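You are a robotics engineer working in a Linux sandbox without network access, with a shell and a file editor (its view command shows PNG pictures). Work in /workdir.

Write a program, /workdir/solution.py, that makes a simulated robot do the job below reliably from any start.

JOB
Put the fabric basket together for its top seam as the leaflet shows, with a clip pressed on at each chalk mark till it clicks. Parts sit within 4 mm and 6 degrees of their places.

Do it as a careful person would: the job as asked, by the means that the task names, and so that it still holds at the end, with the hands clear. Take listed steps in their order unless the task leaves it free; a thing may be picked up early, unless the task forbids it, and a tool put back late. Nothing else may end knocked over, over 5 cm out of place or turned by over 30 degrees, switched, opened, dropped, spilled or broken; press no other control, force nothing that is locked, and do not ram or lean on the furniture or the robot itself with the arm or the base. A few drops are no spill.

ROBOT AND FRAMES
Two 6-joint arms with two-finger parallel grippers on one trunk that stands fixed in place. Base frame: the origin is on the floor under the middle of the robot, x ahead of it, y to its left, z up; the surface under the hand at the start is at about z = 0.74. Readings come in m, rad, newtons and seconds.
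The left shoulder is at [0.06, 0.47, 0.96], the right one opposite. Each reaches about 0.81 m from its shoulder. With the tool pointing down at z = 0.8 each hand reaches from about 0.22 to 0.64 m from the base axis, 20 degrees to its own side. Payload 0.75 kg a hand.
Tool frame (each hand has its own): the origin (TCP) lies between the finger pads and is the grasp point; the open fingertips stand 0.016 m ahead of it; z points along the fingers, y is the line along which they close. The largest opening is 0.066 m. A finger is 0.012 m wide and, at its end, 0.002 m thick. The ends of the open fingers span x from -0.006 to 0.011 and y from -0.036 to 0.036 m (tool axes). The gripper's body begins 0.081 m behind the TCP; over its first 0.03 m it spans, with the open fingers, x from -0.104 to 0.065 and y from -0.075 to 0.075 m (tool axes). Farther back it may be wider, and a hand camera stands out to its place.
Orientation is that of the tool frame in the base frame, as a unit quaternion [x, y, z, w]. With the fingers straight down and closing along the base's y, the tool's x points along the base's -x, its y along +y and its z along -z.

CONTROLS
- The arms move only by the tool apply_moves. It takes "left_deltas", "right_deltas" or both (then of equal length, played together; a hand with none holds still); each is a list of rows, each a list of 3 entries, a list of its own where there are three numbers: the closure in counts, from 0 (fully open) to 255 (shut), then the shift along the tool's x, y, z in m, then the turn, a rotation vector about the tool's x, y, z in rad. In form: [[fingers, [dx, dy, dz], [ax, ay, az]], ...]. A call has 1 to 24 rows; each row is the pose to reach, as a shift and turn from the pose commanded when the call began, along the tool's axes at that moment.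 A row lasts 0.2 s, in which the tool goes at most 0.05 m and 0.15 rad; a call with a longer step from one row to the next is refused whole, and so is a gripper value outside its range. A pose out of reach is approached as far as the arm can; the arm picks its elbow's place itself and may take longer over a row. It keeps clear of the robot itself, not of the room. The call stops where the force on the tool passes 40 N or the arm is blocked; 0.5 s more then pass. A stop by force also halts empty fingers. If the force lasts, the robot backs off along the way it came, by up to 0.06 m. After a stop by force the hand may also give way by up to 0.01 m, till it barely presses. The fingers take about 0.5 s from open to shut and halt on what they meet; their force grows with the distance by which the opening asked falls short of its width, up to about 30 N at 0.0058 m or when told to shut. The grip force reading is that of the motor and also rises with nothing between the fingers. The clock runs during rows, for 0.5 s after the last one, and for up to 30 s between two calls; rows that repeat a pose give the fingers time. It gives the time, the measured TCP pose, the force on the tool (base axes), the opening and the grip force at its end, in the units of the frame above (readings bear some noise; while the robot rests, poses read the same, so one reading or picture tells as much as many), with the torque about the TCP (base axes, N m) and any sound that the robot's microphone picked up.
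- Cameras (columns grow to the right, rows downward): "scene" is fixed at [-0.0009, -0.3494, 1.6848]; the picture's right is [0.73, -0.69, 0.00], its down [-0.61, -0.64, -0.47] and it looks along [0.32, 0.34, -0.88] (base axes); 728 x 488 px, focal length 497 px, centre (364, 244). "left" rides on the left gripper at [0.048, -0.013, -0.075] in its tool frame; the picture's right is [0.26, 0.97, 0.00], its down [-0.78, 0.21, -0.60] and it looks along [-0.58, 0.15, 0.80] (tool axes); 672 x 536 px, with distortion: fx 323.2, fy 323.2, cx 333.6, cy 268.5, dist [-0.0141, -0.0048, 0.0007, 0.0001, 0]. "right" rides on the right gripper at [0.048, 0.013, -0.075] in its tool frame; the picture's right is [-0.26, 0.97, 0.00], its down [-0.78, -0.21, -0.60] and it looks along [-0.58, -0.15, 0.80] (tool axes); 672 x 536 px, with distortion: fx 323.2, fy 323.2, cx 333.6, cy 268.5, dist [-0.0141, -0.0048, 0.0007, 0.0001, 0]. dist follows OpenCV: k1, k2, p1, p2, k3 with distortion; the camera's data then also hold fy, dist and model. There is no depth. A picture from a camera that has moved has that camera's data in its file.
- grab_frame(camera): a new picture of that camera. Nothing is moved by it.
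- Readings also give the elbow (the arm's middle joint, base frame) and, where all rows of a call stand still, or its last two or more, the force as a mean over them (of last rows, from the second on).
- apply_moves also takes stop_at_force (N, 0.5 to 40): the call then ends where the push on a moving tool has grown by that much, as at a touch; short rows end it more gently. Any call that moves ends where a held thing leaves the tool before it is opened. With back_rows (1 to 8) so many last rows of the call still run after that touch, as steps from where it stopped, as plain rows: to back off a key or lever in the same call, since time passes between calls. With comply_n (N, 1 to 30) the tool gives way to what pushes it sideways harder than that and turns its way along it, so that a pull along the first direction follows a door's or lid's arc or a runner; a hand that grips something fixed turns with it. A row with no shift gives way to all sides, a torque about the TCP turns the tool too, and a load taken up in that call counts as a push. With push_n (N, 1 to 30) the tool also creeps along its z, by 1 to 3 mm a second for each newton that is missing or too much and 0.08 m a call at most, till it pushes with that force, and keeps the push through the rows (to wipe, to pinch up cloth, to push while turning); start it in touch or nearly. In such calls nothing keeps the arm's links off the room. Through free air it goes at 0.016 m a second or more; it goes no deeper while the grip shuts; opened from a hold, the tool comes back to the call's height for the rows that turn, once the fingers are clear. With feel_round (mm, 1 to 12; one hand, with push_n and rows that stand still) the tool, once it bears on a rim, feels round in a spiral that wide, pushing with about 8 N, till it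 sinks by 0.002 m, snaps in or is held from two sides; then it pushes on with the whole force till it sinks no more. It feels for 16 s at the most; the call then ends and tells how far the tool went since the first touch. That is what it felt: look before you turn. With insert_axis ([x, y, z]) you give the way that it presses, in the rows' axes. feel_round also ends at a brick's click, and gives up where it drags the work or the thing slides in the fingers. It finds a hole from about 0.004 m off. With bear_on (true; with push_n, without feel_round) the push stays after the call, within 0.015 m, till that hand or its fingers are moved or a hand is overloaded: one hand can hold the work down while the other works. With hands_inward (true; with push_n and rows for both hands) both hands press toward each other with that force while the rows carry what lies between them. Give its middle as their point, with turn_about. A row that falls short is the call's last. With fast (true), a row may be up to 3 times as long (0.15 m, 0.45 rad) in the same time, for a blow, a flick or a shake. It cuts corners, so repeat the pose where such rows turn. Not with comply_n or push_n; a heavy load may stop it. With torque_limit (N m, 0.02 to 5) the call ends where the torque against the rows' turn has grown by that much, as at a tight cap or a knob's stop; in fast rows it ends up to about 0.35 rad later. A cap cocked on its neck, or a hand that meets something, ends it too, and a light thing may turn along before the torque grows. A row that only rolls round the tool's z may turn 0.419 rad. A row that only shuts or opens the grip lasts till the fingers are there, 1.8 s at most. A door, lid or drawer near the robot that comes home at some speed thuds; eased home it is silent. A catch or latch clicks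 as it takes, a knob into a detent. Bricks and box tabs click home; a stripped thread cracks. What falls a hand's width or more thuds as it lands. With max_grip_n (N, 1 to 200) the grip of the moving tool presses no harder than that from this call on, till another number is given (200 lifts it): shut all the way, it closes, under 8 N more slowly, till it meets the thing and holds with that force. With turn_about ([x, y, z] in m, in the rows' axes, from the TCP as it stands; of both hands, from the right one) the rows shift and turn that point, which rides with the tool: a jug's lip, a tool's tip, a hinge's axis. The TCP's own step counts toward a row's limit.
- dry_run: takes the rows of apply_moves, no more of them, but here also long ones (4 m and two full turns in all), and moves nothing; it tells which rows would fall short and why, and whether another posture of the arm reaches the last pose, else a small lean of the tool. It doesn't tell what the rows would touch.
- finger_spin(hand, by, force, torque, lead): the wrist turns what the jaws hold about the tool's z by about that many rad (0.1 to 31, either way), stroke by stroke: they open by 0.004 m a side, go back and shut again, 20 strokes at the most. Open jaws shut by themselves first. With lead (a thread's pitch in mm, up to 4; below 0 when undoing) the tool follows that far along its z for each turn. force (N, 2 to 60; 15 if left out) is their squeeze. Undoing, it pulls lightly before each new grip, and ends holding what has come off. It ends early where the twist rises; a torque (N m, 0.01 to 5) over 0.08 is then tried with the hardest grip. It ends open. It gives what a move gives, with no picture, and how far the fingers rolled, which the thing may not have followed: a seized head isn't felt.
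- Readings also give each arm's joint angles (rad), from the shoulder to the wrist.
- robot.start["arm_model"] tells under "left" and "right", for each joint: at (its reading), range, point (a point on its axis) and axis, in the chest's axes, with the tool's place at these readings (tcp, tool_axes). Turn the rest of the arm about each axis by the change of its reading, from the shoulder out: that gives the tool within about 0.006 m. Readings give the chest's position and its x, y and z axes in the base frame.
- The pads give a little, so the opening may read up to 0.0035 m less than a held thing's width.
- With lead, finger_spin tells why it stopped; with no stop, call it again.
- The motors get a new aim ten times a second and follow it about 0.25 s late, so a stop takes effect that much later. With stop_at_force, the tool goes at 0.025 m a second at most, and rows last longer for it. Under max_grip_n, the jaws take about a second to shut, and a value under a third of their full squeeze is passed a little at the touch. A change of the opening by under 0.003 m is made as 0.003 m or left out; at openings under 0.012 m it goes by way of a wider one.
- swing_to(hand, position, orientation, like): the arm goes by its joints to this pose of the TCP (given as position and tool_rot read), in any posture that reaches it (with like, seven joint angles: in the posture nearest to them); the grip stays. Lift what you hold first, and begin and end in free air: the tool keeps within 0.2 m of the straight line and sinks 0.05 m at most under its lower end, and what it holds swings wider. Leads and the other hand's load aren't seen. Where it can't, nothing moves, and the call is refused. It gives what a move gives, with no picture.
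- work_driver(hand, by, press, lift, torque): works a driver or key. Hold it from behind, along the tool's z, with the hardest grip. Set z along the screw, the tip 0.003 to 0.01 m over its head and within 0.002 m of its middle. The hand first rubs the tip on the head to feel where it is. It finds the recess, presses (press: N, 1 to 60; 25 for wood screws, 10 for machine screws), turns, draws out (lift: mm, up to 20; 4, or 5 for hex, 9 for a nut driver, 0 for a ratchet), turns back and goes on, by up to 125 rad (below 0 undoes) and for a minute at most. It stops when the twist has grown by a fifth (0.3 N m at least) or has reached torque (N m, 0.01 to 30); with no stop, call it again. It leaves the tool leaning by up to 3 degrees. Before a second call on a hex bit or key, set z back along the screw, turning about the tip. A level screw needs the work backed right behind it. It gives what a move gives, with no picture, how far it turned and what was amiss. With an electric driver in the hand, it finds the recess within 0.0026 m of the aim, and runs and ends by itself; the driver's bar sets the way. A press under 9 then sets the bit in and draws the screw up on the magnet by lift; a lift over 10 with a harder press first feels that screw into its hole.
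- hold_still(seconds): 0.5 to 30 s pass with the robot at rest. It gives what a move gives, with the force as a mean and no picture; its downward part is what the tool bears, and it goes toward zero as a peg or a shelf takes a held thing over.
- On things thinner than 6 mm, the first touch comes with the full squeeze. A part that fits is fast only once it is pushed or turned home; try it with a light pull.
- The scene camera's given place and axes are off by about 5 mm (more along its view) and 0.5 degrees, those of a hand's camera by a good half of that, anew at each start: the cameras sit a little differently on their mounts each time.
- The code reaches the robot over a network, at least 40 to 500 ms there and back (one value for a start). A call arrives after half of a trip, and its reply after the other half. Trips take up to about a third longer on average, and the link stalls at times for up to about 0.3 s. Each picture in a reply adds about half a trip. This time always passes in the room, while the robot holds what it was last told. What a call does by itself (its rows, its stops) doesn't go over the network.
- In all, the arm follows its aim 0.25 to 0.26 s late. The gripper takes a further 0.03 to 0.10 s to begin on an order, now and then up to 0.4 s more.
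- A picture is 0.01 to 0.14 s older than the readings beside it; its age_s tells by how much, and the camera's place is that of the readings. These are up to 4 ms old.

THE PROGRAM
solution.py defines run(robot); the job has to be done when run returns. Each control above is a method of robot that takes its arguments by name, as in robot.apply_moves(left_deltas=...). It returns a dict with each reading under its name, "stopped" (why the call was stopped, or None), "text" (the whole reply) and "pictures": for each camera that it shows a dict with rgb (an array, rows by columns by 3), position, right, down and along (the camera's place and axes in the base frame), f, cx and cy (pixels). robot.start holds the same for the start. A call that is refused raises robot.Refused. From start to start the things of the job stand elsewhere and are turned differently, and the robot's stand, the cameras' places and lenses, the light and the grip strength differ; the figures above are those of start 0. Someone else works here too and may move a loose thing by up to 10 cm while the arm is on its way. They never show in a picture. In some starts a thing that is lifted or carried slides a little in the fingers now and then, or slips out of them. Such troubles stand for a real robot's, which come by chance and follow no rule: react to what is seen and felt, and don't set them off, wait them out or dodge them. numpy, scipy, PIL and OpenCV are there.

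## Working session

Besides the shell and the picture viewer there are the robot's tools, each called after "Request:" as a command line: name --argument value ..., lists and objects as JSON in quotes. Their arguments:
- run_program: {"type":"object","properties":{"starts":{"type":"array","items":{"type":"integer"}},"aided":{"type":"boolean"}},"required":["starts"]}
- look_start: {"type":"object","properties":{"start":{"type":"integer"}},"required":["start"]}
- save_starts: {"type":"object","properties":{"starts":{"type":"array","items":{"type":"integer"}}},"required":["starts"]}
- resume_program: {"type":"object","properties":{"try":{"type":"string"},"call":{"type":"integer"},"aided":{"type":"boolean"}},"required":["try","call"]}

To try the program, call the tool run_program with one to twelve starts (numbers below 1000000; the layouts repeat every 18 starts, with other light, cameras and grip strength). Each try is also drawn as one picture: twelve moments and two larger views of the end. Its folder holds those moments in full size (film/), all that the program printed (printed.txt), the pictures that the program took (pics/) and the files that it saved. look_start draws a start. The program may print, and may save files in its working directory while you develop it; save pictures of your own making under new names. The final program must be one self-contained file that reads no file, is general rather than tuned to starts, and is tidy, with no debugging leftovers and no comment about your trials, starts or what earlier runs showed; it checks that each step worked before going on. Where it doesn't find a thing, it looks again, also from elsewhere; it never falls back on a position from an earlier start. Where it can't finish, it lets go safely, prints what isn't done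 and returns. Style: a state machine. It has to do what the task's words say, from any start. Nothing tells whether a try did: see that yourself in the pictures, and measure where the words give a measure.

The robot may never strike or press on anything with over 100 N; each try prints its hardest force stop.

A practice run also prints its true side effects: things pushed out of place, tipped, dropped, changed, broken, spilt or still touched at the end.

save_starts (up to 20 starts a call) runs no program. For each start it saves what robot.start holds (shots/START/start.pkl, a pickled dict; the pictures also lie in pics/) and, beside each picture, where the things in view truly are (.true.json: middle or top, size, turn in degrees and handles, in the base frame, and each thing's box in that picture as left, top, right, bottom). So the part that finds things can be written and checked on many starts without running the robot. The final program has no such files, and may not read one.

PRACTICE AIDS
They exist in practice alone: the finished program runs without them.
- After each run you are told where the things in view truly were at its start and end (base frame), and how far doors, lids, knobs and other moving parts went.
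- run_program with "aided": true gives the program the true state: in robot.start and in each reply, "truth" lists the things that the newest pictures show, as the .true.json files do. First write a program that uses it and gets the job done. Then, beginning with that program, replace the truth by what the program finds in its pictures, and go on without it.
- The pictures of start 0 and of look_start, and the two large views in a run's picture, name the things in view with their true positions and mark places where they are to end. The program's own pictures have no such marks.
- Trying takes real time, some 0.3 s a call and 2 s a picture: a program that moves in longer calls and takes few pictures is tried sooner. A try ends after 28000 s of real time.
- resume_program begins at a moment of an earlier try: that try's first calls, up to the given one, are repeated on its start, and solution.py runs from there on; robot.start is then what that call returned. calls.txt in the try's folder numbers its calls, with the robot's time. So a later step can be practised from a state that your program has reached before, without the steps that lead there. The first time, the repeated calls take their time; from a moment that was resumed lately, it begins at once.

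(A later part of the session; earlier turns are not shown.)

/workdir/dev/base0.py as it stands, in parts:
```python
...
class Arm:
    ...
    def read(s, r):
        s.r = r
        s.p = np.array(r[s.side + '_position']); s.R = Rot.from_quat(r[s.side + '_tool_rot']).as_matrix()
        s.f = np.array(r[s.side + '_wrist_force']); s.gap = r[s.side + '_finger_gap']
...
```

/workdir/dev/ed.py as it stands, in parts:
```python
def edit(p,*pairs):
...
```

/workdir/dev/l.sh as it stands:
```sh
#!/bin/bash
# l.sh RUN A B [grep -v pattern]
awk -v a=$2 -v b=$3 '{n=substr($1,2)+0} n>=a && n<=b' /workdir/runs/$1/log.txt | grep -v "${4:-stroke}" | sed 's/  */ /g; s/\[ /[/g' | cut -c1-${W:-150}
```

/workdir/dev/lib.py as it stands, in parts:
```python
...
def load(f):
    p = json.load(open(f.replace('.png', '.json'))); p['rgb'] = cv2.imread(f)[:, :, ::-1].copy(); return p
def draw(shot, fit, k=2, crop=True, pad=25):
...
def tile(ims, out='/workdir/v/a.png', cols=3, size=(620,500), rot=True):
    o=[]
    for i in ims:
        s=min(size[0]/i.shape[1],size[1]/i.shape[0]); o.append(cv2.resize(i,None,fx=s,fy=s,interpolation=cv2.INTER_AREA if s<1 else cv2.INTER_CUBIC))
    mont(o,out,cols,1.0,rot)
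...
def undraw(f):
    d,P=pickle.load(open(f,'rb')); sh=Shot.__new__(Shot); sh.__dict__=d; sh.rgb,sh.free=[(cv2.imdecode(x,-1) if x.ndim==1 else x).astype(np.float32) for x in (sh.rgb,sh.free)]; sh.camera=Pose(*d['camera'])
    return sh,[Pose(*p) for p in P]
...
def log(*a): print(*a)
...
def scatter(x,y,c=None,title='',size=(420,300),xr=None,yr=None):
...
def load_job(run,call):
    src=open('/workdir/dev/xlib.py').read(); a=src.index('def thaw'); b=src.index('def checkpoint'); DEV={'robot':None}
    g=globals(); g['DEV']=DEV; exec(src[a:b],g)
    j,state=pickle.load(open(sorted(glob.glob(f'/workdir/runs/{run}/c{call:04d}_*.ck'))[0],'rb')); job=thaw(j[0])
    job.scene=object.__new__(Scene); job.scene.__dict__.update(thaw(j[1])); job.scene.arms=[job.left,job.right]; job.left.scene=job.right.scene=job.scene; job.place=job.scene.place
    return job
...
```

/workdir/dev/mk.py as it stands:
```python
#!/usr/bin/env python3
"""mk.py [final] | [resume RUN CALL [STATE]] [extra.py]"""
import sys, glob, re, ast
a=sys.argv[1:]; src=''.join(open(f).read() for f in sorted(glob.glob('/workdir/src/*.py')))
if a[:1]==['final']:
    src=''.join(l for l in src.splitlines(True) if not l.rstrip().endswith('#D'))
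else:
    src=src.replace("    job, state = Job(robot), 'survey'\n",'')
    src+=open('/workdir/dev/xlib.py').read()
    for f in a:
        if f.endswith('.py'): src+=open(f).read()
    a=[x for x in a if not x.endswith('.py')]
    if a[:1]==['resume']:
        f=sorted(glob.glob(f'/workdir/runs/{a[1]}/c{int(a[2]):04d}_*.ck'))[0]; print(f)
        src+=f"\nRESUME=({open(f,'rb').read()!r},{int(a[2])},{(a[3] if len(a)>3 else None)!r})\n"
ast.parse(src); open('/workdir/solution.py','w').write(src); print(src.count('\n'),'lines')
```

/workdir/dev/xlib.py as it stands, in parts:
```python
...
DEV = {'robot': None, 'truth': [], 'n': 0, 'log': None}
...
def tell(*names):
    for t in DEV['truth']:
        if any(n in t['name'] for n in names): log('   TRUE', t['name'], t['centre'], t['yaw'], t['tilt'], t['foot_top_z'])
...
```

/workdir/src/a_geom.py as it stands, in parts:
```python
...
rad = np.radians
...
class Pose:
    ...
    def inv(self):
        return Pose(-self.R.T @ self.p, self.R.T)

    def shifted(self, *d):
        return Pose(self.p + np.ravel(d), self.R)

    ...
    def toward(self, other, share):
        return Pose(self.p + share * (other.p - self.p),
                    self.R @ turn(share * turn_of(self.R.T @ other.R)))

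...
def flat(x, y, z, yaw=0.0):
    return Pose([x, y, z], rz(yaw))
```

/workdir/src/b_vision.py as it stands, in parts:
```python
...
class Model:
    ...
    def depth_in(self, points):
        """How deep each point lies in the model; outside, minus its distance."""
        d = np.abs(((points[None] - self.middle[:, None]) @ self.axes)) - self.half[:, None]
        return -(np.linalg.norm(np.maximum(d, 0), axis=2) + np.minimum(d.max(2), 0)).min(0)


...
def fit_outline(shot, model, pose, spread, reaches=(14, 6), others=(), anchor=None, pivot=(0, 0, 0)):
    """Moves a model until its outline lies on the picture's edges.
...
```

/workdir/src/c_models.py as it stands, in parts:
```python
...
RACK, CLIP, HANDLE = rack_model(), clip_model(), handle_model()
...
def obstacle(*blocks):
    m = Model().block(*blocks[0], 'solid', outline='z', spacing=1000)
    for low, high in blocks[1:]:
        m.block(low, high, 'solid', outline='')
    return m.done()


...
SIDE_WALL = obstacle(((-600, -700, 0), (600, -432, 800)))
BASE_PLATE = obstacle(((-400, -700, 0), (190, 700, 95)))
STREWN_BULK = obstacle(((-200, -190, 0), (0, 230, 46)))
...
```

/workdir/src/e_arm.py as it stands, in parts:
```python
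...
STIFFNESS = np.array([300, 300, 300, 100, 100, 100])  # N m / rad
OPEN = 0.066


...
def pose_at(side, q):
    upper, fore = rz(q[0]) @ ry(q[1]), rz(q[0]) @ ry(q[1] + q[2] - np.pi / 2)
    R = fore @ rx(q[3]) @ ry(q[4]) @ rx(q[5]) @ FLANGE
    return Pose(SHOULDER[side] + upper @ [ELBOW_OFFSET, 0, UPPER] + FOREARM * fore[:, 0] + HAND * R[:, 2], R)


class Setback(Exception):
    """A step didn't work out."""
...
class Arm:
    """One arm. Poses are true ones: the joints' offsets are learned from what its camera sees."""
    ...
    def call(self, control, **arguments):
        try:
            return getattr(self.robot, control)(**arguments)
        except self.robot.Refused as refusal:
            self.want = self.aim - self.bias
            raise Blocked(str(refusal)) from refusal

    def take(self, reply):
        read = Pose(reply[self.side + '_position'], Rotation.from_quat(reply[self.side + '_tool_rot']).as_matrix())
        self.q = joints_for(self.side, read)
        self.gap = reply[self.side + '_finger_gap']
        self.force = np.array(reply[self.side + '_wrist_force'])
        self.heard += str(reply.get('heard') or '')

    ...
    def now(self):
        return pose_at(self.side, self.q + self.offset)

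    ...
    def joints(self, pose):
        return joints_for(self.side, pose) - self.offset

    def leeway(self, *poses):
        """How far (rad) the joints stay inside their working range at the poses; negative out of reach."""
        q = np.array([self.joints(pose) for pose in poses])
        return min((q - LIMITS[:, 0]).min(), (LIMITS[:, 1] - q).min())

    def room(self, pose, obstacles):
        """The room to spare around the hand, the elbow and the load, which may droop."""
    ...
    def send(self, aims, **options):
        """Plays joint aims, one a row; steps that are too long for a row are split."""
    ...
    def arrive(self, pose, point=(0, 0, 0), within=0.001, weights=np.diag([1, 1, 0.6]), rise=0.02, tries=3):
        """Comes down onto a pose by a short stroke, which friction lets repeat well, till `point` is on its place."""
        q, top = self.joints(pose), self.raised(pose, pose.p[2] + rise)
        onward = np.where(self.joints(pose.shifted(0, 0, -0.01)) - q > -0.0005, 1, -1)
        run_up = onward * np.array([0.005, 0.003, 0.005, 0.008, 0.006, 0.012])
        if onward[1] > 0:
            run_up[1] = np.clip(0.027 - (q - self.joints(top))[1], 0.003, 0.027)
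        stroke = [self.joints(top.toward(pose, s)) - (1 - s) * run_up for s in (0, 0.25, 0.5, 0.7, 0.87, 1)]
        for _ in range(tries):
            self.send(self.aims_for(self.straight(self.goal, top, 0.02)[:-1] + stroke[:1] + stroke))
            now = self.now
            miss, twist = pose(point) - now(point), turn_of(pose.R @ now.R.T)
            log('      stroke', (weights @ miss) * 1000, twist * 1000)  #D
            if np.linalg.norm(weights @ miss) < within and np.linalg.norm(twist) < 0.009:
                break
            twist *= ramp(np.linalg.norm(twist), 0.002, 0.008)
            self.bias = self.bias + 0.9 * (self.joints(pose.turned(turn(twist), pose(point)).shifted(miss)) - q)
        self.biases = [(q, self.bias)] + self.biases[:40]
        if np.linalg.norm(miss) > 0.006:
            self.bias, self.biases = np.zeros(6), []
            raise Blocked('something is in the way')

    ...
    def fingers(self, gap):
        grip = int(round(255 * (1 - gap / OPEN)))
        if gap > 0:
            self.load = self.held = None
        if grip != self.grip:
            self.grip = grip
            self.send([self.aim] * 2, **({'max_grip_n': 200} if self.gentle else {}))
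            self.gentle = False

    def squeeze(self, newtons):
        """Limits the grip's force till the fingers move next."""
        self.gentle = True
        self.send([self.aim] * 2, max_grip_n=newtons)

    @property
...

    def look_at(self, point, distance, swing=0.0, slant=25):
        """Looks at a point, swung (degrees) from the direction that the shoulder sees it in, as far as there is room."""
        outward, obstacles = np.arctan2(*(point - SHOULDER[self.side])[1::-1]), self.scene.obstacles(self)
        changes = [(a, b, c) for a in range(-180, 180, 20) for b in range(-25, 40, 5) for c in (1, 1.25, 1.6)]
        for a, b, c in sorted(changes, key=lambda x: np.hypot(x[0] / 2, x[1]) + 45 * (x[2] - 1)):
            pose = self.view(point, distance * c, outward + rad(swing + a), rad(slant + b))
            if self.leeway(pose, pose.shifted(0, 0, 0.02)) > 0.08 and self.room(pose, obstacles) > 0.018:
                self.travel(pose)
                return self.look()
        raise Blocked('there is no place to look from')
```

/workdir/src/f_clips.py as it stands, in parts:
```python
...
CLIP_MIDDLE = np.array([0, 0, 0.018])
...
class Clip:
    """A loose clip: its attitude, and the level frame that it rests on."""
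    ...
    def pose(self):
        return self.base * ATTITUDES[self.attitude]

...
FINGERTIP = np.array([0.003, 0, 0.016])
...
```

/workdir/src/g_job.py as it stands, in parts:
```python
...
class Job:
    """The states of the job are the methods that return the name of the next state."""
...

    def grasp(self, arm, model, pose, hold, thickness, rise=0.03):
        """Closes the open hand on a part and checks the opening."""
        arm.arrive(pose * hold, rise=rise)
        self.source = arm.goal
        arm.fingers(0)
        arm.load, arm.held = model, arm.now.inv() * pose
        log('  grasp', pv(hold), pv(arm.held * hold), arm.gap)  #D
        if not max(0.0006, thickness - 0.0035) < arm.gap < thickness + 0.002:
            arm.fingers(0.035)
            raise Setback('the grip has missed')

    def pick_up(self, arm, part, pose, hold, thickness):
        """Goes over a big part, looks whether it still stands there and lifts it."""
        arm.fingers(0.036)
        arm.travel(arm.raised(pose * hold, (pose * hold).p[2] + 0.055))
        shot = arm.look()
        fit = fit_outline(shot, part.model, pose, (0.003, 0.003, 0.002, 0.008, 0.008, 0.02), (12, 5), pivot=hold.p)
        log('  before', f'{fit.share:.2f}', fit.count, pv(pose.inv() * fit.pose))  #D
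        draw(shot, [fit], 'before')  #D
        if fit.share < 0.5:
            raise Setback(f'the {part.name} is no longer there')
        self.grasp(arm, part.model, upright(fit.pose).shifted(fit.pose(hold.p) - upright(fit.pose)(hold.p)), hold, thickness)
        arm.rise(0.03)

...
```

```bash
cd /workdir; cat > dev/t71.py <<'E'
exec(open('/workdir/dev/lib.py').read())
ims=[]
for run,n,att,p,yaw in (('033_start37',379,'on its side',(326,-379,740),-75),('033_start53',389,'on its side',(282.64,-256.79,740),171)):
    shot,_=undraw(f'runs/{run}/d{n:04d}_before.pkl'); c=Clip(att,flat(*(np.array(p)/1000),rad(yaw)))
    f=fit_outline(shot,CLIP,c.pose,(0.008,0.008,0.008,0.02,0.02,0.02),(5,3),pivot=CLIP_MIDDLE)
    ims.append(draw(shot,f,3,True,90))
    M=pickle.load(open(f'runs/{run}/moves.pkl','rb'))
    job=load_job(run,382 if '37' in run else 392); arm=job.right
    for m in M:
        if n<m[0]<=n+3:
            print(m[0]); 
            for q in m[2]: 
                T=c.pose.inv()*pose_at('right',q+arm.offset); print('   aim tip in clip frame',T(FINGERTIP)*1000)
            T=c.pose.inv()*pose_at('right',m[3]+arm.offset); print('   got',T(FINGERTIP)*1000,m[4])
tile(ims,cols=2,size=(500,420),rot=False)
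E
python3 dev/t71.py
```

```text
380
   aim tip in clip frame [-23.54  -2.59  11.85]
   aim tip in clip frame [-17.51  -4.5   15.7 ]
   aim tip in clip frame [-17.51  -4.5   15.7 ]
   aim tip in clip frame [-12.09  -3.73  13.43]
   aim tip in clip frame [-6.86 -2.17 12.4 ]
   aim tip in clip frame [-2.96  0.2  11.99]
   aim tip in clip frame [ 0.16  2.98 11.63]
   aim tip in clip frame [ 2.43  5.59 11.34]
   got [-0.83  5.76 14.2 ] [-3.4 -2.   3.5]
381
   aim tip in clip frame [ 2.43  5.59 11.34]
   aim tip in clip frame [-11.84   3.36  11.23]
   aim tip in clip frame [-20.44  -7.07  14.79]
   aim tip in clip frame [-20.44  -7.07  14.79]
   aim tip in clip frame [-9.47 -8.75 12.9 ]
   aim tip in clip frame [-4.27 -7.24 11.96]
   aim tip in clip frame [-0.38 -4.9  11.61]
   aim tip in clip frame [ 2.74 -2.14 11.3 ]
   aim tip in clip frame [ 5.02  0.45 11.06]
   got [ 1.69  1.45 13.67] [-2.9 -0.7  3.7]
382
   aim tip in clip frame [ 5.02  0.45 11.06]
   aim tip in clip frame [-11.55   2.07  11.37]
   aim tip in clip frame [-20.19  -8.35  14.97]
   aim tip in clip frame [-20.19  -8.35  14.97]
   aim tip in clip frame [ -9.23 -10.04  13.05]
   aim tip in clip frame [-4.02 -8.53 12.09]
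   aim tip in clip frame [-0.13 -6.2  11.72]
   aim tip in clip frame [ 3.   -3.44 11.4 ]
   aim tip in clip frame [ 5.29 -0.85 11.15]
   got [-8.46  2.17 14.14] [-0.8  1.   6.6]
390
   aim tip in clip frame [-21.99   8.42  12.73]
   aim tip in clip frame [-15.94  11.93  12.62]
   aim tip in clip frame [-15.94  11.93  12.62]
   aim tip in clip frame [-10.56  10.45  13.11]
   aim tip in clip frame [-5.64  7.98 12.51]
   aim tip in clip frame [-2.02  5.41 11.1 ]
   aim tip in clip frame [0.85 2.59 9.51]
   aim tip in clip frame [3.45 1.45 8.96]
   got [ 1.72 -0.97  7.48] [-2.4 -2.6  3.2]
391
   aim tip in clip frame [3.45 1.45 8.96]
   aim tip in clip frame [-13.36   0.    13.38]
   aim tip in clip frame [-21.35  10.57  17.23]
   aim tip in clip frame [-21.35  10.57  17.23]
   aim tip in clip frame [-10.13  11.18  18.65]
   aim tip in clip frame [-5.28  8.74 18.06]
   aim tip in clip frame [-1.72  6.18 16.67]
   aim tip in clip frame [ 1.1   3.36 15.09]
   aim tip in clip frame [ 3.66  2.22 14.55]
   got [ 0.88 -1.34 14.54] [-0.7 -0.2  2.9]
392
   aim tip in clip frame [ 3.66  2.22 14.55]
   aim tip in clip frame [-12.38   1.16  12.5 ]
   aim tip in clip frame [-20.38  11.68  16.37]
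   aim tip in clip frame [-20.38  11.68  16.37]
   aim tip in clip frame [-9.17 12.31 17.83]
   aim tip in clip frame [-4.33  9.89 17.25]
   aim tip in clip frame [-0.76  7.34 15.85]
   aim tip in clip frame [ 2.06  4.54 14.27]
   aim tip in clip frame [ 4.63  3.41 13.74]
   got [-8.68  0.82  9.63] [-1.  -1.2  3.9]
```

View /workdir/v/a.png

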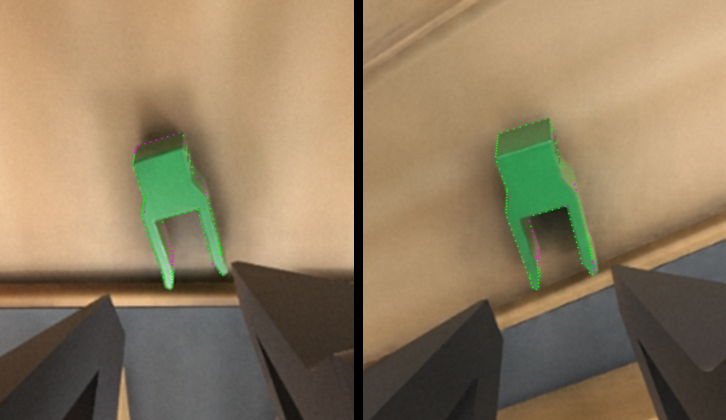

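```bash
cd /workdir; cat > dev/t72.py <<'E'
exec(open('/workdir/dev/lib.py').read())
import re
rows=[]
for run in sorted(glob.glob('runs/'+sys.argv[1])):
    L=open(run+'/log.txt').read().splitlines(); att=None; last=None
    for i,l in enumerate(L):
        m=re.match(r'\[(\d+)\]\s+clip (.*?) \[',l)
        if m: att=m.group(2); last=None
        m=re.match(r'\[(\d+)\]\s+before \[(.*?)\] yaw (\S+) .* (\S+)$',l)
        if m and att:
            n=int(m.group(1)); p=np.array(m.group(2).split(),float)/1000
            shot,_=undraw(f'{run}/d{n:04d}_before.pkl'); c=Clip(att,flat(*p,rad(float(m.group(3)))))
            f=fit_outline(shot,CLIP,c.pose,(0.008,0.008,0.008,0.02,0.02,0.02),(5,3),pivot=CLIP_MIDDLE)
            last=(f.pose(CLIP_MIDDLE)-c.middle)*1000,f.share,c
        m=re.match(r'\[(\d+)\]\s+in hand (\S+) \d+ \[(.*?)\] rot',l)
        if m and last and att=='upright':
            h=np.array(m.group(3).split(),float); rows.append(np.r_[last[0]@last[2].pose.R,h,last[1]]); last=None
R=np.array(rows); print(len(R)); 
for k in (0,2): print(k,np.polyfit(R[:,k],R[:,3+k],1),np.corrcoef(R[:,k],R[:,3+k])[0,1],R[:,3+k].std(),(R[:,3+k]-R[:,k]).std(),(R[:,3+k]-R[:,k]).mean())
cv2.imwrite('v/a.png',np.hstack([scatter(R[:,0],R[:,3],R[:,6],'x'),scatter(R[:,2],R[:,5],R[:,6],'z')]))
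E
python3 dev/t72.py '033_*'
```

```text
85
0 [0.22 0.04] 0.28427408283490957 0.531396853506826 0.7479572705437428 0.2225494517430062
2 [0.02 0.11] 0.06398057441543895 0.4139126163566879 1.6047760181997772 -0.015250271164968722
```

View /workdir/v/a.png

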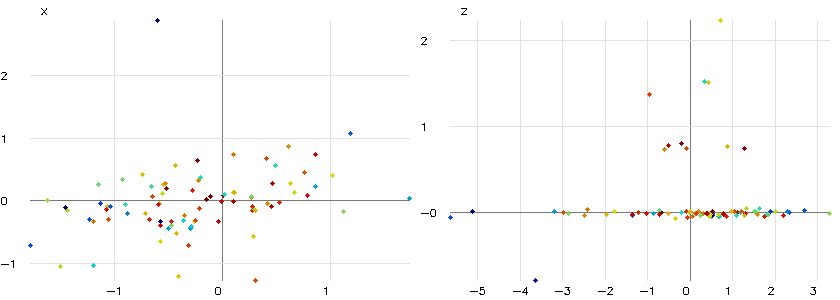

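```bash
cd /workdir; for a in "39 428 450" "39 505 526" "49 592 616" "51 448 464" "51 560 572" "51 607 620" "52 392 404" "52 540 577"; do set -- $a; echo "== $a"; W=135 dev/l.sh 033_start$1 $2 $3 "stroke\|STATE\|press \|sink\|down\|in hand\|miss \| basket [0-9]\|grasp"; done
```

```text
== 39 428 450
[435] match [('on its side', 94, 0, 0.92), ('on its side', 96, 0, 0.92), ('on a leg', 178, 0, 0.81), ('on a leg', 4, 0, 0.76), ('on a l
[435] clip on its side [426.84 -37.39 740. ] yaw 96.0 lean [0. 0.] 0.92
[435] grip [-14. 0. 11.] rot [127.28 -0. 127.28] 0 90
[439] before [432.84 -43.39 740. ] yaw 96.0 lean [0. -0.] 0.00
[439] SETBACK in take_clip: the clip is no longer there
[446] match [('on its side', 75, 0, 0.88), ('on a leg', -17, 0, 0.73), ('on its side', 69, 0, 0.83), ('on a leg', 166, 0, 0.75), ('on i
[446] clip on its side [291.38 -13.1 740. ] yaw 75.0 lean [0. 0.] 0.88
[446] grip [-12.75 0. 20.52] rot [0. 105. 0.] 15 75
[449] before [291.88 -10.1 740. ] yaw 75.0 lean [-0. -0.] 0.83
== 39 505 526
[512] match [('upright', 70, 13, 0.2), ('on its head', 69, 13, 0.2), ('on its head', 90, 13, 0.19), ('upright', 81, 13, 0.2), ('upright
[512] clip upright [440.34 -23.89 753. ] yaw 0.0 lean [0. 0.] 0.22
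[512] SETBACK in take_clip: there is no clip at this spot
[515] locate rack 0 0.99 302 [399.12 -209.88 740.23] yaw -0.2 lean [0.41 -0.01]
[517] spots [[483.0, -34.0]]
[521] match [('on its side', 86, 0, 0.72), ('on its side', 96, 0, 0.66), ('on a leg', 1, 0, 0.7), ('on its side', 84, 0, 0.72), ('on a 
[521] clip on its side [493.98 -15.25 740. ] yaw 84.0 lean [0. 0.] 0.72
[521] grip [-12.13 0. 6.39] rot [103.24 -0. 147.45] 20 110
[525] before [493.48 -12.25 740. ] yaw 84.0 lean [-0. -0.] 0.85
== 49 592 616
[599] match [('on its head', 88, 0, 0.22), ('upright', -3, 0, 0.26), ('upright', 81, 0, 0.21), ('upright', 74, 0, 0.22), ('on its head'
[599] clip upright [375.77 -43.04 740. ] yaw -3.0 lean [0. 0.] 0.26
[599] SETBACK in take_clip: there is no clip at this spot
[604] locate rack 0 1.00 302 [444.54 -240.62 739.77] yaw 2.4 lean [0.29 0.18]
[606] spots []
[608] spots [[406.0, -44.0]]
[612] match [('on its side', -141, 0, 0.88), ('on its side', -141, 0, 0.88), ('on a leg', 132, 0, 0.73), ('on a leg', 129, 0, 0.72), ('
[612] clip on its side [413.03 -39.74 740. ] yaw -141.0 lean [0. -0.] 0.88
[612] grip [-13.96 0. 17.2 ] rot [151.81 -0. 96.71] 25 65
[615] before [410.53 -38.24 740. ] yaw -141.0 lean [0. 0.] 0.86
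== 51 448 464
[455] match [('on its head', 18, 0, 0.33), ('upright', 18, 0, 0.32), ('upright', 115, 0, 0.43), ('on its head', 24, 0, 0.33), ('upright
[455] clip upright [228.64 -133.09 740. ] yaw 115.5 lean [0. 0.] 0.43
[455] SETBACK in take_clip: there is no clip at this spot
[460] match [('on its head', 128, 0, 0.85), ('on its head', 129, 0, 0.86), ('on its head', 114, 0, 0.73), ('on its head', 141, 0, 0.78)
[460] clip on its head [337.42 -29.87 740. ] yaw 129.0 lean [0. 0.] 0.86
[460] grip [-6.7 0. 1.35] rot [61.56 -0. 169.14] 40 140
[463] before [338.42 -31.37 740. ] yaw 129.0 lean [0. 0.] 0.83
== 51 560 572
[567] match [('upright', 12, 0, 0.43), ('on its head', 21, 0, 0.36), ('upright', 21, 0, 0.41), ('upright', 3, 0, 0.43), ('on its head',
[567] clip upright [231.07 -60.88 740. ] yaw 3.0 lean [0. 0.] 0.43
[567] SETBACK in take_clip: there is no clip at this spot
[570] locate rack 0 1.00 302 [400.13 -205.98 740.17] yaw 0.5 lean [0.38 -0.28]
[572] spots []
== 51 607 620
[614] match [('upright', 14, 0, 0.46), ('on its head', 18, 0, 0.42), ('on its head', 21, 0, 0.41), ('upright', 21, 0, 0.43), ('upright'
[614] clip upright [230.37 -61.91 740. ] yaw 13.5 lean [0. 0.] 0.46
[614] SETBACK in take_clip: there is no clip at this spot
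[617] locate rack 0 1.00 300 [400.42 -206.2 740.18] yaw 0.6 lean [0.32 -0.2 ]
[619] spots []
== 52 392 404
[392] before [407. -63.21 740. ] yaw 88.5 lean [0. 0.] 0.85
[401] SETBACK in press_clip: the basket is not where it was
[404] locate shell 0 0.97 131 [451.54 -511.11 739.4 ] yaw -0.4 lean [-0.3 0.21]
== 52 540 577
[541] spots []
[543] spots []
[545] spots []
[547] spots []
[549] spots []
[551] spots []
[553] spots []
[553] SETBACK in find_clips: no loose clip is found
[556] locate rack 0 1.00 305 [454.27 -251.26 740.18] yaw 0.7 lean [0.33 -0.11]
[558] spots []
[560] spots [[301.0, -34.0]]
[564] match [('on its side', -63, 0, 0.38), ('on its side', 115, 0, 0.39), ('on its side', 108, 0, 0.41), ('on its side', -75, 0, 0.41)
[564] clip on a leg [297.01 -33.8 740. ] yaw 18.0 lean [0. 0.] 0.47
[564] SETBACK in take_clip: there is no clip at this spot
[567] locate rack 0 1.00 305 [454.58 -250.98 740.45] yaw 0.8 lean [0.22 -0.16]
[569] spots [[290.0, 41.0]]
[573] match [('on a leg', 6, 0, 0.74), ('on its head', 172, 0, 0.64), ('on a leg', 6, 0, 0.75), ('on its side', -96, 8, 0.63), ('on a l
[573] clip on a leg [289.95 59.03 740. ] yaw 6.0 lean [0. 0.] 0.75
[573] grip [0. 12.65 31.7 ] rot [97.52 -97.52 45.48] 49 50
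[576] before [289.45 61.03 740. ] yaw 6.0 lean [0. -0.] 0.81
```

```bash
cd /workdir; cat dev/t67.py; cat dev/x_watch.py; cat dev/ed.py; grep -h " before [0-9]\.[0-9][0-9] [0-9]* \[" runs/03[0-3]_*/log.txt | awk '{print $3}' | sort -n | head -8 | tr '\n' ' '; echo; for f in runs/03[0-3]_*/log.txt; do awk '/STATE put_basket/{f=1} f&&/in hand/{printf "%s/%s ", $4,$5; f=0}' $f; done; echo; for f in runs/03[0-3]_*/log.txt; do awk '/STATE put_insert/{f=1} f&&/in hand/{printf "%s ", $4; f=0}' $f; done
```

```text
exec(open('/workdir/dev/lib.py').read())
for run,call,att,base in (('033_start41',491,'on a leg',flat(.415,-.0325,.74,rad(171))),('033_start48',499,'on a leg',flat(.2112,-.018,.74,rad(43.5)))):
    f=sorted(glob.glob(f'runs/{run}/c*_take_clip.ck')); call=min((int(x.split('/c')[-1][:4]) for x in f),key=lambda n:abs(n-call))
    job=load_job(run,call); arm=job.right; sc=job.scene; rack=job.place['rack']
    clip=Clip(att,base); sc.spots=[p for p in sc.spots if np.linalg.norm(p-clip.middle)>0.03]; spot=clip.middle.copy(); sc.spots.append(spot); pose=clip.pose
    ob=sc.obstacles(arm,spot); print(run,pp(rack),sc.spots)
    for g in CLIP_GRIPS:
        t=pose*g
        if abs(t.R[2,1])>0.2 or slope(t)>62 or round(slope(g))%10: continue
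        cl=[clearance(t,AJAR,[o])*1000 for o in ob]; i=np.argmin(cl)
        print(f' lean {slope(g):.0f} across {abs(g.R[1,1]):.0f} slope {slope(t):.0f} leeway {arm.leeway(t,t.shifted(0,0,.03)):.2f} clear {cl[i]:.1f} {[k for k,v in globals().items() if v is ob[i][0]]} table {clearance(t,AJAR,[])*1000:.1f} q',arm.joints(t), [a for a in STAGES if job.way_to(t,ob,-0.003) and job.rest_for(g,a,ob,spot)])
_send = Arm.send
def _watch(tag):
    r = DEV['robot'].r.grab_frame(camera='scene')
    print(tag, r.get('time_s'), r.get('heard'), [(t['name'][-5:], t['centre'], t['tilt']) for t in r['truth'] if ('clip' in t['name'] and t['centre'][0] < 0.395 and t['centre'][1] < -0.19) or 'board' in t['name']])
def send(self, aims, **o):
    _send(self, aims, **o); _watch(DEV['robot'].n)
Arm.send = send
Job.put_sheet = lambda self: None
def edit(p,*pairs):
    p='/workdir/src/'+p; s=open(p).read()
    for a,b in pairs:
        if isinstance(a,tuple):
            assert s.count(a[0])==1,(s.count(a[0]),a[0]); i=s.index(a[0]); j=s.index(a[1],i) if a[1] else len(s); s=s[:i]+b+s[j:]
        else:
            assert s.count(a)==1,(s.count(a),a); s=s.replace(a,b)
    open(p,'w').write(s)
0.50 0.74 0.80 0.81 0.81 0.82 0.84 0.84 
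0.60/34 0.58/43 0.96/85 0.97/86 0.51/19 0.51/19 0.51/19 0.51/19 0.51/19 0.51/19 0.51/19 0.51/19 0.51/19 0.48/24 1.00/45 1.00/68 1.00/73 0.97/88 0.50/21 0.53/23 0.94/34 0.99/69 1.00/60 0.99/86 0.62/41 1.00/54 0.52/22 0.96/73 0.59/26 0.41/15 0.95/55 
0.89 0.81 0.93 0.93 0.89 0.92 0.90 0.91 0.92 0.80 0.91 0.96 0.84 0.98 0.91 0.91 0.80 0.66 0.84 0.87 0.91 0.79 1.00 0.75 0.94 0.89 0.95 0.90 0.96 0.85 0.98 0.93 0.94 0.90 1.00 0.83 0.97 0.85 0.87 0.88 0.89 0.91 0.90 0.89 0.89 0.92 0.94 0.96 0.91 0.90 0.91 0.96 0.91 0.79 0.90 0.94 0.77 0.81 0.82 0.79 0.84 0.89 1.00 0.93 0.94 0.88 0.78 0.98 0.89 0.98 0.92 0.96 0.90 0.94 0.91 1.00 0.92 0.94 0.92 0.87 0.36 0.33 0.34 0.34 0.34 0.37 0.32 0.34 0.32 0.90 0.91 0.89 0.97 0.89 0.59 
```

```bash
cd /workdir; cat dev/xlib.py; cat src/a_geom.py
```

```text
import pickle, time
np.set_printoptions(precision=2, suppress=True, linewidth=200)
def pp(T): return f"{T.p*1000} yaw {np.degrees(T.yaw):.1f} lean {np.degrees(T.R[:2,2])}"
def pv(T): return f"{T.p*1000} rot {np.degrees(turn_of(T.R))}"
class Counting:
    def __init__(s, robot, n=0): s.r, s.n, s.start, s.Refused, s.last = robot, n, robot.start, robot.Refused, robot.start
    def __getattr__(s, k):
        f = getattr(s.r, k)
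        def g(**a):
            s.n += 1; r = f(**a); s.last = r if 'time_s' in r else s.last
            if 'truth' in r and r.get('pictures'): DEV['truth'] = r['truth']
            if r.get('stopped') or r.get('heard'): log('   ##', r.get('stopped'), r.get('heard'))
            return r
        return g
DEV = {'robot': None, 'truth': [], 'n': 0, 'log': None}
def log(*a):
    if DEV['log'] is None: DEV['log'] = open('log.txt', 'w')
    print(f"[{DEV['robot'].n if DEV['robot'] else 0}]", *a, file=DEV['log'], flush=True)
def draw(shot, fits, name, k=1.5):
    im = cv2.resize(np.clip(shot.rgb[:, :, ::-1], 0, 255).astype(np.uint8), None, fx=k, fy=k, interpolation=cv2.INTER_CUBIC)
    for f in fits:
        if not hasattr(f, 'debug'): continue
        for a, g in zip(f.debug[0], f.debug[2]):
            cv2.circle(im, tuple(((a + 0.5) * k * 16 - 8).astype(int).tolist()), 16, (0, 255, 0) if g else (255, 0, 255), -1, cv2.LINE_AA, 4)
    n = DEV['robot'].n if DEV['robot'] else 0
    cv2.imwrite(f'd{n:04d}_{name}.jpg', im)
    d = dict(shot.__dict__, camera=(shot.camera.p, shot.camera.R), read=None, maps={}, rgb=cv2.imencode('.png', np.clip(shot.rgb, 0, 255).astype(np.uint8))[1], free=cv2.imencode('.png', shot.free.astype(np.uint8))[1])
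    d = {k: v for k, v in d.items() if not isinstance(v, Pose)}
    pickle.dump((d, [(f.pose.p, f.pose.R) for f in fits]), open(f'd{n:04d}_{name}.pkl', 'wb'))
def tell(*names):
    for t in DEV['truth']:
        if any(n in t['name'] for n in names): log('   TRUE', t['name'], t['centre'], t['yaw'], t['tilt'], t['foot_top_z'])
def true_clip(pose):
    c=[t for t in DEV['truth'] if 'clip' in t['name']]
    if not c: return ''
    t=min(c,key=lambda t:np.linalg.norm(t['centre']-pose([0,0,0.0165]))); return f"true {t['tilt']} {np.round((t['centre']-pose([0,0,0.0165]))*1000)}"
def freeze(x):
    if isinstance(x, Scene) and DEV.get('in_scene'): return ('@s',)
    for k, v in globals().items():
        if v is x and k.isupper() and not isinstance(x, (int, float, str, bool, type(None), tuple, np.ndarray)): return ('@g', k)
    if isinstance(x, Counting): return ('@r',)
    if isinstance(x, Shot): return None
    if type(x) is dict: return ('@d', [(freeze(k), freeze(v)) for k, v in x.items()])
    if type(x) in (list, tuple): return ('@l' if type(x) is list else '@t', [freeze(v) for v in x])
    if type(x).__name__ in globals() and hasattr(x, '__dict__') and type(x).__module__ == Pose.__module__: return ('@o', type(x).__name__, {k: freeze(v) for k, v in x.__dict__.items() if k not in ('reply', 'debug')})
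    return x
def thaw(x):
    if type(x) is not tuple: return x
    if x[0] == '@g': return globals()[x[1]]
    if x[0] == '@r': return DEV['robot']
    if x[0] == '@s': return None
    if x[0] == '@d': return {thaw(k): thaw(v) for k, v in x[1]}
    if x[0] in ('@l', '@t'): return (list if x[0] == '@l' else tuple)(thaw(v) for v in x[1])
    o = object.__new__(globals()[x[1]]); o.__dict__.update({k: thaw(v) for k, v in x[2].items()}); return o
def checkpoint(job, state):
    log('STATE', state, f"t={DEV['robot'].last.get('time_s',0):.0f}")
    pickle.dump(DEV.get('moves'), open('moves.pkl', 'wb'))
    DEV['in_scene'] = True; sc = freeze({k: v for k, v in job.scene.__dict__.items() if k != 'arms'})
    pickle.dump(((freeze(job), sc), state), open(f"c{DEV['robot'].n:04d}_{state}.ck", 'wb'))
RESUME = None
def dev_job(robot):
    if not RESUME:
        DEV['robot'] = Counting(robot); return Job(DEV['robot']), 'survey'
    DEV['robot'] = Counting(robot, RESUME[1]); j, state = pickle.loads(RESUME[0]); job = thaw(j[0])
    job.scene = object.__new__(Scene); job.scene.__dict__.update(thaw(j[1])); job.scene.arms = [job.left, job.right]; job.left.scene = job.right.scene = job.scene; job.place = job.scene.place
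    for a in (job.left, job.right): a.heard=''; a.take(robot.start); a.__dict__.setdefault('gentle', False)
    return job, RESUME[2] or state
from contextlib import suppress
from functools import lru_cache
from itertools import product

import numpy as np
import cv2
from scipy.optimize import least_squares
from scipy.spatial.transform import Rotation

rad = np.radians
DOWN = np.diag([-1.0, 1.0, -1.0])
UP = np.array([0.0, 0.0, 1.0])


# ---------------------------------------------------------------- geometry

def turn(vector):
    return cv2.Rodrigues(np.asarray(vector, float))[0]


def turn_of(R):
    return Rotation.from_matrix(R).as_rotvec()


def rx(a):
    return turn([a, 0, 0])


def ry(a):
    return turn([0, a, 0])


def rz(a):
    return turn([0, 0, a])


def unit(v):
    return v / (np.linalg.norm(v, axis=-1, keepdims=True) + 1e-12)


def wrap(a, period=2 * np.pi):
    return (a + period / 2) % period - period / 2


class Pose:
    """A rigid placement: position p and rotation R."""

    def __init__(self, p=(0, 0, 0), R=None):
        self.p = np.array(p, float)
        self.R = np.eye(3) if R is None else np.array(R, float)

    def __mul__(self, other):
        return Pose(self.p + self.R @ other.p, self.R @ other.R)

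    def __call__(self, points):
        return np.asarray(points, float) @ self.R.T + self.p

    def inv(self):
        return Pose(-self.R.T @ self.p, self.R.T)

    def shifted(self, *d):
        return Pose(self.p + np.ravel(d), self.R)

    def turned(self, R, about):
        """Turned by R, given in the outer axes, about an outer point."""
        return Pose(about + R @ (self.p - about), R @ self.R)

    def toward(self, other, share):
        return Pose(self.p + share * (other.p - self.p),
                    self.R @ turn(share * turn_of(self.R.T @ other.R)))

    def apart(self, other):
        return np.linalg.norm(self.p - other.p), np.linalg.norm(turn_of(self.R.T @ other.R))

    @property
    def yaw(self):
        return np.arctan2(self.R[1, 0], self.R[0, 0])

    @property
    def tilt(self):
        return np.arccos(np.clip(self.R[2, 2], -1, 1))


def flat(x, y, z, yaw=0.0):
    return Pose([x, y, z], rz(yaw))
```

```bash
cd /workdir; cat > /tmp/e1.py <<'E'
exec(open('dev/ed.py').read())
edit('e_arm.py',
 ("""        run_up = onward * np.array([0.005, 0.003, 0.005, 0.008, 0.006, 0.012])
        if onward[1] > 0:
            run_up[1] = np.clip(0.027 - (q - self.joints(top))[1], 0.003, 0.027)
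        stroke = [self.joints(top.toward(pose, s)) - (1 - s) * run_up for s in (0, 0.25, 0.5, 0.7, 0.87, 1)]
        for _ in range(tries):
""","""        run_up = onward * np.array([0.005, 0.003, 0.005, 0.008, 0.006, 0.012])
        shoulder = np.eye(6)[1] * (onward[1] > 0) * np.clip(0.024 - (q - self.joints(top))[1], 0, 0.024)
        stroke = [self.joints(top.toward(pose, s)) - (1 - s) * run_up - (1 - s) ** 2 * shoulder
                  for s in (0, 0.22, 0.45, 0.67, 0.86, 1)]
        for gain in [0.85] + [0.55] * (tries - 1):
"""),
 ("self.bias = self.bias + 0.9 * (","self.bias = self.bias + gain * ("),
 ("""    def squeeze(self, newtons):
        \"\"\"Limits the grip's force till the fingers move next.\"\"\"
        self.gentle = True
        self.send([self.aim] * 2, max_grip_n=newtons)
""","""    def squeeze(self, newtons):
        \"\"\"Shuts the fingers with a limited force, which makes them slow; the limit lasts till they open.\"\"\"
        self.grip, self.gentle = 255, True
        self.send([self.aim] * 2, max_grip_n=newtons)
"""),
 ("""    def look_at(self, point, distance, swing=0.0, slant=25):
        \"\"\"Looks at a point, swung (degrees) from the direction that the shoulder sees it in, as far as there is room.\"\"\"
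""","""    def look_at(self, point, distance, swing=0.0, slant=25, screens=()):
        \"\"\"Looks at a point past some screens, swung (degrees) from the shoulder's line of sight, as far as there is room.\"\"\"
"""),
 ("""            if self.leeway(pose, pose.shifted(0, 0, 0.02)) > 0.08 and self.room(pose, obstacles) > 0.018:
""","""            sight = np.linspace(point, pose(self.mount.p), 20)[2:]
            if any(model.depth_in(place.inv()(sight)).max() > -0.004 for model, place in screens):
                continue
            if self.leeway(pose, pose.shifted(0, 0, 0.02)) > 0.08 and self.room(pose, obstacles) > 0.018:
"""))
edit('c_models.py',("BASE_PLATE = obstacle(((-400, -700, 0), (190, 700, 95)))","BASE_PLATE = obstacle(((-400, -700, 0), (184, 700, 92)))"))
E
python3 /tmp/e1.py
cat > dev/x_watch.py <<'E'
_send = Arm.send
def _watch(tag):
    r = DEV['robot'].r.grab_frame(camera='scene')
    print(tag, r.get('time_s'), r.get('heard'), [(t['name'][-5:], t['centre'], t['tilt']) for t in r['truth'] if ('clip' in t['name'] and t['centre'][0] < 0.395 and t['centre'][1] < -0.19) or 'board' in t['name']])
def _put(self):
    arm = self.right
    _watch('a')
    MODE
    _watch('b'); print(arm.gap, DEV['robot'].last['right_gripper_force'], DEV['robot'].last['time_s'])
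    arm.squeeze(200)
    _watch('c'); print(arm.gap, DEV['robot'].last['right_gripper_force'], DEV['robot'].last['time_s'])
Job.put_sheet = _put
E
W=140 dev/l.sh 033_start41 194 206 xx; sed -n '197,206p' runs/033_start41/calls.txt; ls runs/033_start41/c0[12][09]*; cat runs/034_start41/printed.txt | cut -c1-260
```

```text
[198] STATE check_sheet t=367
[199] TRUE basket shell [0.43, -0.47, 0.79] -180.0 0 [0.74, 0.84]
[199] TRUE long stiffener [0.432, -0.535, 0.79] 0.0 0 [0.744, 0.836]
[199] TRUE short stiffener [0.622, -0.3, 0.777] -90.0 0 [0.748, 0.806]
[199] TRUE basket handle [0.519, -0.138, 0.8] -90.0 0 [0.748, 0.852]
[199] TRUE long stiffener [0.431, -0.405, 0.79] 0.0 0 [0.744, 0.836]
[199] TRUE short stiffener [0.521, -0.469, 0.773] -90.0 0 [0.744, 0.802]
[199] TRUE basket handle [0.519, -0.282, 0.8] -90.0 0 [0.748, 0.852]
[199] STATE take_sheet t=367
[202] rack 0.88 112 [-0.86 0.04 -0.89] rot [-0.05 -0.13 -0.17]
[202] sheet 0.96 72 [0.76 0.53 0.51] rot [0.04 -0.04 -0. ]
[206] stroke [-0.18 -0.3 0.03] [-9.67 2.54 4.08]
197 365.5 s apply_moves
198 366.6 s apply_moves
199 366.7 s grab_frame
200 372.4 s apply_moves
201 373.8 s apply_moves
202 373.8 s grab_frame
203 375.2 s apply_moves
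204 380.7 s apply_moves
205 382.1 s apply_moves
206 384.0 s apply_moves
runs/033_start41/c0107_take_sheet.ck
runs/033_start41/c0198_check_sheet.ck
runs/033_start41/c0199_take_sheet.ck
runs/033_start41/c0296_lower_sheet.ck
201 None None [(' clip', [0.38, -0.206, 0.764], 0), (' clip', [0.366, -0.304, 0.764], 0)]
203 None None [(' clip', [0.38, -0.206, 0.764], 0), (' clip', [0.366, -0.304, 0.764], 0), ('board', [0.507, -0.21, 0.756], 0)]
205 None None [(' clip', [0.38, -0.206, 0.764], 0), (' clip', [0.366, -0.304, 0.764], 0), ('board', [0.507, -0.21, 0.756], 0)]
206 None None [(' clip', [0.38, -0.206, 0.764], 0), (' clip', [0.366, -0.304, 0.764], 0), ('board', [0.507, -0.21, 0.756], 0)]
207 None None [(' clip', [0.38, -0.206, 0.764], 0), (' clip', [0.366, -0.304, 0.764], 0), ('board', [0.507, -0.21, 0.756], 0)]
208 None None [(' clip', [0.38, -0.206, 0.764], 0), (' clip', [0.366, -0.304, 0.764], 0), ('board', [0.507, -0.21, 0.756], 0)]
209 None None [(' clip', [0.379, -0.206, 0.764], 0), (' clip', [0.338, -0.319, 0.749], 99), ('board', [0.506, -0.21, 0.756], 0)]
210 None None [(' clip', [0.379, -0.206, 0.764], 0), (' clip', [0.338, -0.319, 0.749], 99), ('board', [0.506, -0.21, 0.756], 0)]
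```

```bash
cd /workdir; cat > /tmp/e2.py <<'E'
exec(open('dev/ed.py').read())
edit('g_job.py',
 (("    def grasp(self, arm, model, pose, hold, thickness, rise=0.03):","        arm.load, arm.held = model, arm.now.inv() * pose"),
 '''    def grasp(self, arm, model, pose, hold, thickness, rise=0.03):
        """Centres the open hand on a part, closes it gently and checks the opening."""
        arm.arrive(pose * hold, (0, 0, 0), 0.0008, np.diag([0.5, 1, 0.45]) @ (pose * hold).R.T, rise, 4)
        self.source = arm.goal
        arm.squeeze(5)
        tell('clip', 'board'); log('   gentle', arm.gap, DEV['robot'].last[arm.side + '_gripper_force'], DEV['robot'].last['time_s'])  #D
        arm.squeeze(FULL_GRIP)
        log('   full', arm.gap, DEV['robot'].last[arm.side + '_gripper_force'], DEV['robot'].last['time_s'])  #D
'''),
 ("        if fit.share < 0.5:\n            raise Setback(f'the {part.name} is no longer there')","        if fit.share < 0.66:\n            raise Setback(f'the {part.name} is no longer there')"),
)
edit('e_arm.py',("OPEN = 0.066\n","OPEN, FULL_GRIP = 0.066, 200\n"),("{'max_grip_n': 200} if","{'max_grip_n': FULL_GRIP} if"),
 ("self.grip, self.gentle = 255, True","self.grip, self.gentle = 255, newtons < FULL_GRIP"))
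E
python3 /tmp/e2.py
cat > dev/x_watch.py <<'E'
_send = Arm.send
def _watch(tag):
    r = DEV['robot'].r.grab_frame(camera='scene')
    print(tag, r.get('time_s'), r.get('heard'), [(t['name'][-5:], t['centre'], t['tilt']) for t in r['truth'] if ('clip' in t['name'] and t['centre'][0] < 0.395 and t['centre'][1] < -0.19) or 'board' in t['name']])
def send(self, aims, **o):
    _send(self, aims, **o); _watch(DEV['robot'].n)
Arm.send = send
Job.put_sheet = lambda self: None
E
python3 dev/mk.py resume 033_start41 199 dev/x_watch.py && python3 dev/names.py
```

```text
/workdir/runs/033_start41/c0199_take_sheet.ck
2069 lines
attr? shot __dict__ 2019
unused run
unused __mul__
unused __call__
unused __getattr__
```

Request:
resume_program --try "033_start41" --call 199 --aided true

```text
start 41: the program ran to its end; ended at 389 s after 17 calls; force stops 0; side effects: basket short0 is still touched; picture: runs/035_start41/film.png
truly, at the start (base frame, m): basket shell middle [0.488, 0.072, 0.79], turned -96.0 degrees; striped lining middle [0.579, 0.353, 0.796], turned -70.0 degrees; base pad middle [0.415, 0.352, 0.765], turned -89.0 degrees; long stiffener middle [0.623, -0.148, 0.794], turned -90.0 degrees; short stiffener middle [0.622, -0.3, 0.777], turned -90.0 degrees; basket handle middle [0.519, -0.138, 0.8], turned -90.0 degrees; long stiffener middle [0.573, -0.148, 0.794], turned -90.0 degrees; short stiffener middle [0.572, -0.3, 0.777], turned -90.0 degrees; basket handle middle [0.519, -0.282, 0.8], turned -90.0 degrees; binding clip middle [0.419, -0.041, 0.749], turned -8.0 degrees; binding clip middle [0.415, -0.158, 0.764], turned 161.0 degrees; binding clip middle [0.459, -0.24, 0.769], turned -90.0 degrees; binding clip middle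 [0.4, -0.346, 0.764], turned 162.0 degrees; binding clip middle [0.344, -0.044, 0.756], turned -108.0 degrees; binding clip middle [0.339, -0.182, 0.756], turned 92.0 degrees; binding clip middle [0.38, -0.206, 0.764], turned -1.0 degrees
truly, at the end (base frame, m): basket shell middle [0.43, -0.47, 0.79], turned -180.0 degrees; striped lining middle [0.431, -0.47, 0.792], turned -180.0 degrees; short stiffener middle [0.621, -0.3, 0.809], turned -90.0 degrees; basket handle middle [0.518, -0.138, 0.8], turned -90.0 degrees; basket handle middle [0.518, -0.282, 0.8], turned -90.0 degrees; binding clip middle [0.458, -0.24, 0.769], turned -90.0 degrees; binding clip middle [0.399, -0.346, 0.764], turned 162.0 degrees; binding clip middle [0.325, -0.308, 0.747], turned 87.0 degrees; basket parts board middle [0.506, -0.21, 0.756], turned -90.0 degrees; basket parts board middle [0.491, 0.353, 0.744], turned -89.0 degrees
201 None None [(' clip', [0.366, -0.304, 0.764], 0), ('board', [0.507, -0.21, 0.756], 0), ('board', [0.491, 0.353, 0.744], 0)]
203 None None [(' clip', [0.366, -0.304, 0.764], 0), ('board', [0.507, -0.21, 0.756], 0), ('board', [0.491, 0.353, 0.744], 0)]
205 None None [(' clip', [0.366, -0.304, 0.764], 0), ('board', [0.507, -0.21, 0.756], 0), ('board', [0.491, 0.353, 0.744], 0)]
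206 None None [(' clip', [0.366, -0.304, 0.764], 0), ('board', [0.507, -0.21, 0.756], 0), ('board', [0.491, 0.353, 0.744], 0)]
207 None None [(' clip', [0.325, -0.308, 0.748], 90), ('board', [0.507, -0.21, 0.756], 0), ('board', [0.491, 0.353, 0.744], 0)]
208 None None [(' clip', [0.325, -0.308, 0.747], 90), ('board', [0.507, -0.21, 0.756], 0), ('board', [0.491, 0.353, 0.744], 0)]
209 None None [(' clip', [0.325, -0.308, 0.747], 90), ('board', [0.506, -0.21, 0.756], 0), ('board', [0.491, 0.353, 0.744], 0)]
```

```bash
cd /workdir; W=140 dev/l.sh 035_start41 194 216 TRUE; cat runs/035_start41/calls.txt | tail -18; W=140 dev/l.sh 034_start41 194 216 TRUE
```

```text
[199] STATE take_sheet t=367
[202] rack 0.94 117 [-0.23 0.27 -1.74] rot [-0.1 -0.08 -0.26]
[202] sheet 0.84 61 [0.74 0.56 -0.45] rot [-1.28 -0.01 -0.01]
[206] stroke [-0.45 0.09 0.05] [-5.53 1.23 2. ]
[207] gentle 0.002 5.6 386.4
[208] full 0.002 6.5 387.5
[208] grasp [-13.08 0. 55. ] rot [-177.27 0. -31.26] [-0.49 1.34 -4.31] rot [-0.25 -0.62 0.08] 0.002
[209] lifted [-1.24 1.77 -6.64] [1.9 1.2 -5.1]
[209] STATE put_sheet t=389
199 366.7 s grab_frame
200 372.2 s apply_moves
201 373.6 s apply_moves
202 373.6 s grab_frame
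203 373.7 s grab_frame
204 375.1 s apply_moves
205 375.1 s grab_frame
206 380.6 s apply_moves
207 381.9 s apply_moves
208 382.0 s grab_frame
209 384.0 s apply_moves
210 384.1 s grab_frame
211 386.4 s apply_moves
212 386.5 s grab_frame
213 387.5 s apply_moves
214 387.5 s grab_frame
215 389.3 s apply_moves
216 389.4 s grab_frame
[199] STATE take_sheet t=367
[202] rack 0.91 116 [-0.73 0.18 -1.43] rot [-0.08 -0.09 -0.22]
[202] sheet 0.91 67 [0.62 0.42 -0.58] rot [-1.36 0.03 0.03]
[206] stroke [1.79 -1.29 1.72] [-10.84 -7.52 2.85]
[207] stroke [-1.22 -0.36 -2.25] [4.03 9.26 -0.43]
[208] stroke [0.8 0.68 1.26] [-6.78 -5.35 0.11]
[209] grasp [-13.08 0. 55. ] rot [-177.27 0. -31.26] [1.78 0.79 -2.86] rot [-0.32 -0.37 0.12] 0.0012
[210] lifted [0.46 0.45 -6.74] [7. 0.8 -3.2]
[210] STATE put_sheet t=392
```

```bash
cd /workdir; cat > /tmp/e3.py <<'E'
exec(open('dev/ed.py').read())
edit('g_job.py',
 (("        arm.squeeze(5)\n","        arm.load, arm.held = model, arm.now.inv() * pose"),
 '''        arm.close_on(thickness)
        log('   full', arm.gap, DEV['robot'].last[arm.side + '_gripper_force'], DEV['robot'].last['time_s'])  #D
'''))
edit('e_arm.py',
 (("    def squeeze(self, newtons):","    @property\n    def holding"),
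 '''    def close_on(self, thickness):
        """Shuts the fingers in small steps, so that they don't knock what they meet."""
        gaps = np.r_[thickness + np.array([0.0101, 0.0067, 0.0033, 0]), 0, 0]
        rows = [[int(round(255 * (1 - gap / OPEN))), [0, 0, 0], [0, 0, 0]] for gap in gaps]
        self.grip = 255
        self.take(self.call('apply_moves', **{self.side + '_deltas': rows}))

    def squeeze(self, newtons):
        """Limits the grip's force till the fingers move next."""
        self.gentle = True
        self.send([self.aim] * 2, max_grip_n=newtons)

'''),("OPEN, FULL_GRIP = 0.066, 200\n","OPEN = 0.066\n"),("{'max_grip_n': FULL_GRIP} if","{'max_grip_n': 200} if"))
E
python3 /tmp/e3.py
python3 dev/mk.py resume 033_start41 199 dev/x_watch.py && python3 dev/names.py
```

```text
/workdir/runs/033_start41/c0199_take_sheet.ck
2074 lines
attr? shot __dict__ 2024
unused run
unused __mul__
unused __call__
unused __getattr__
```

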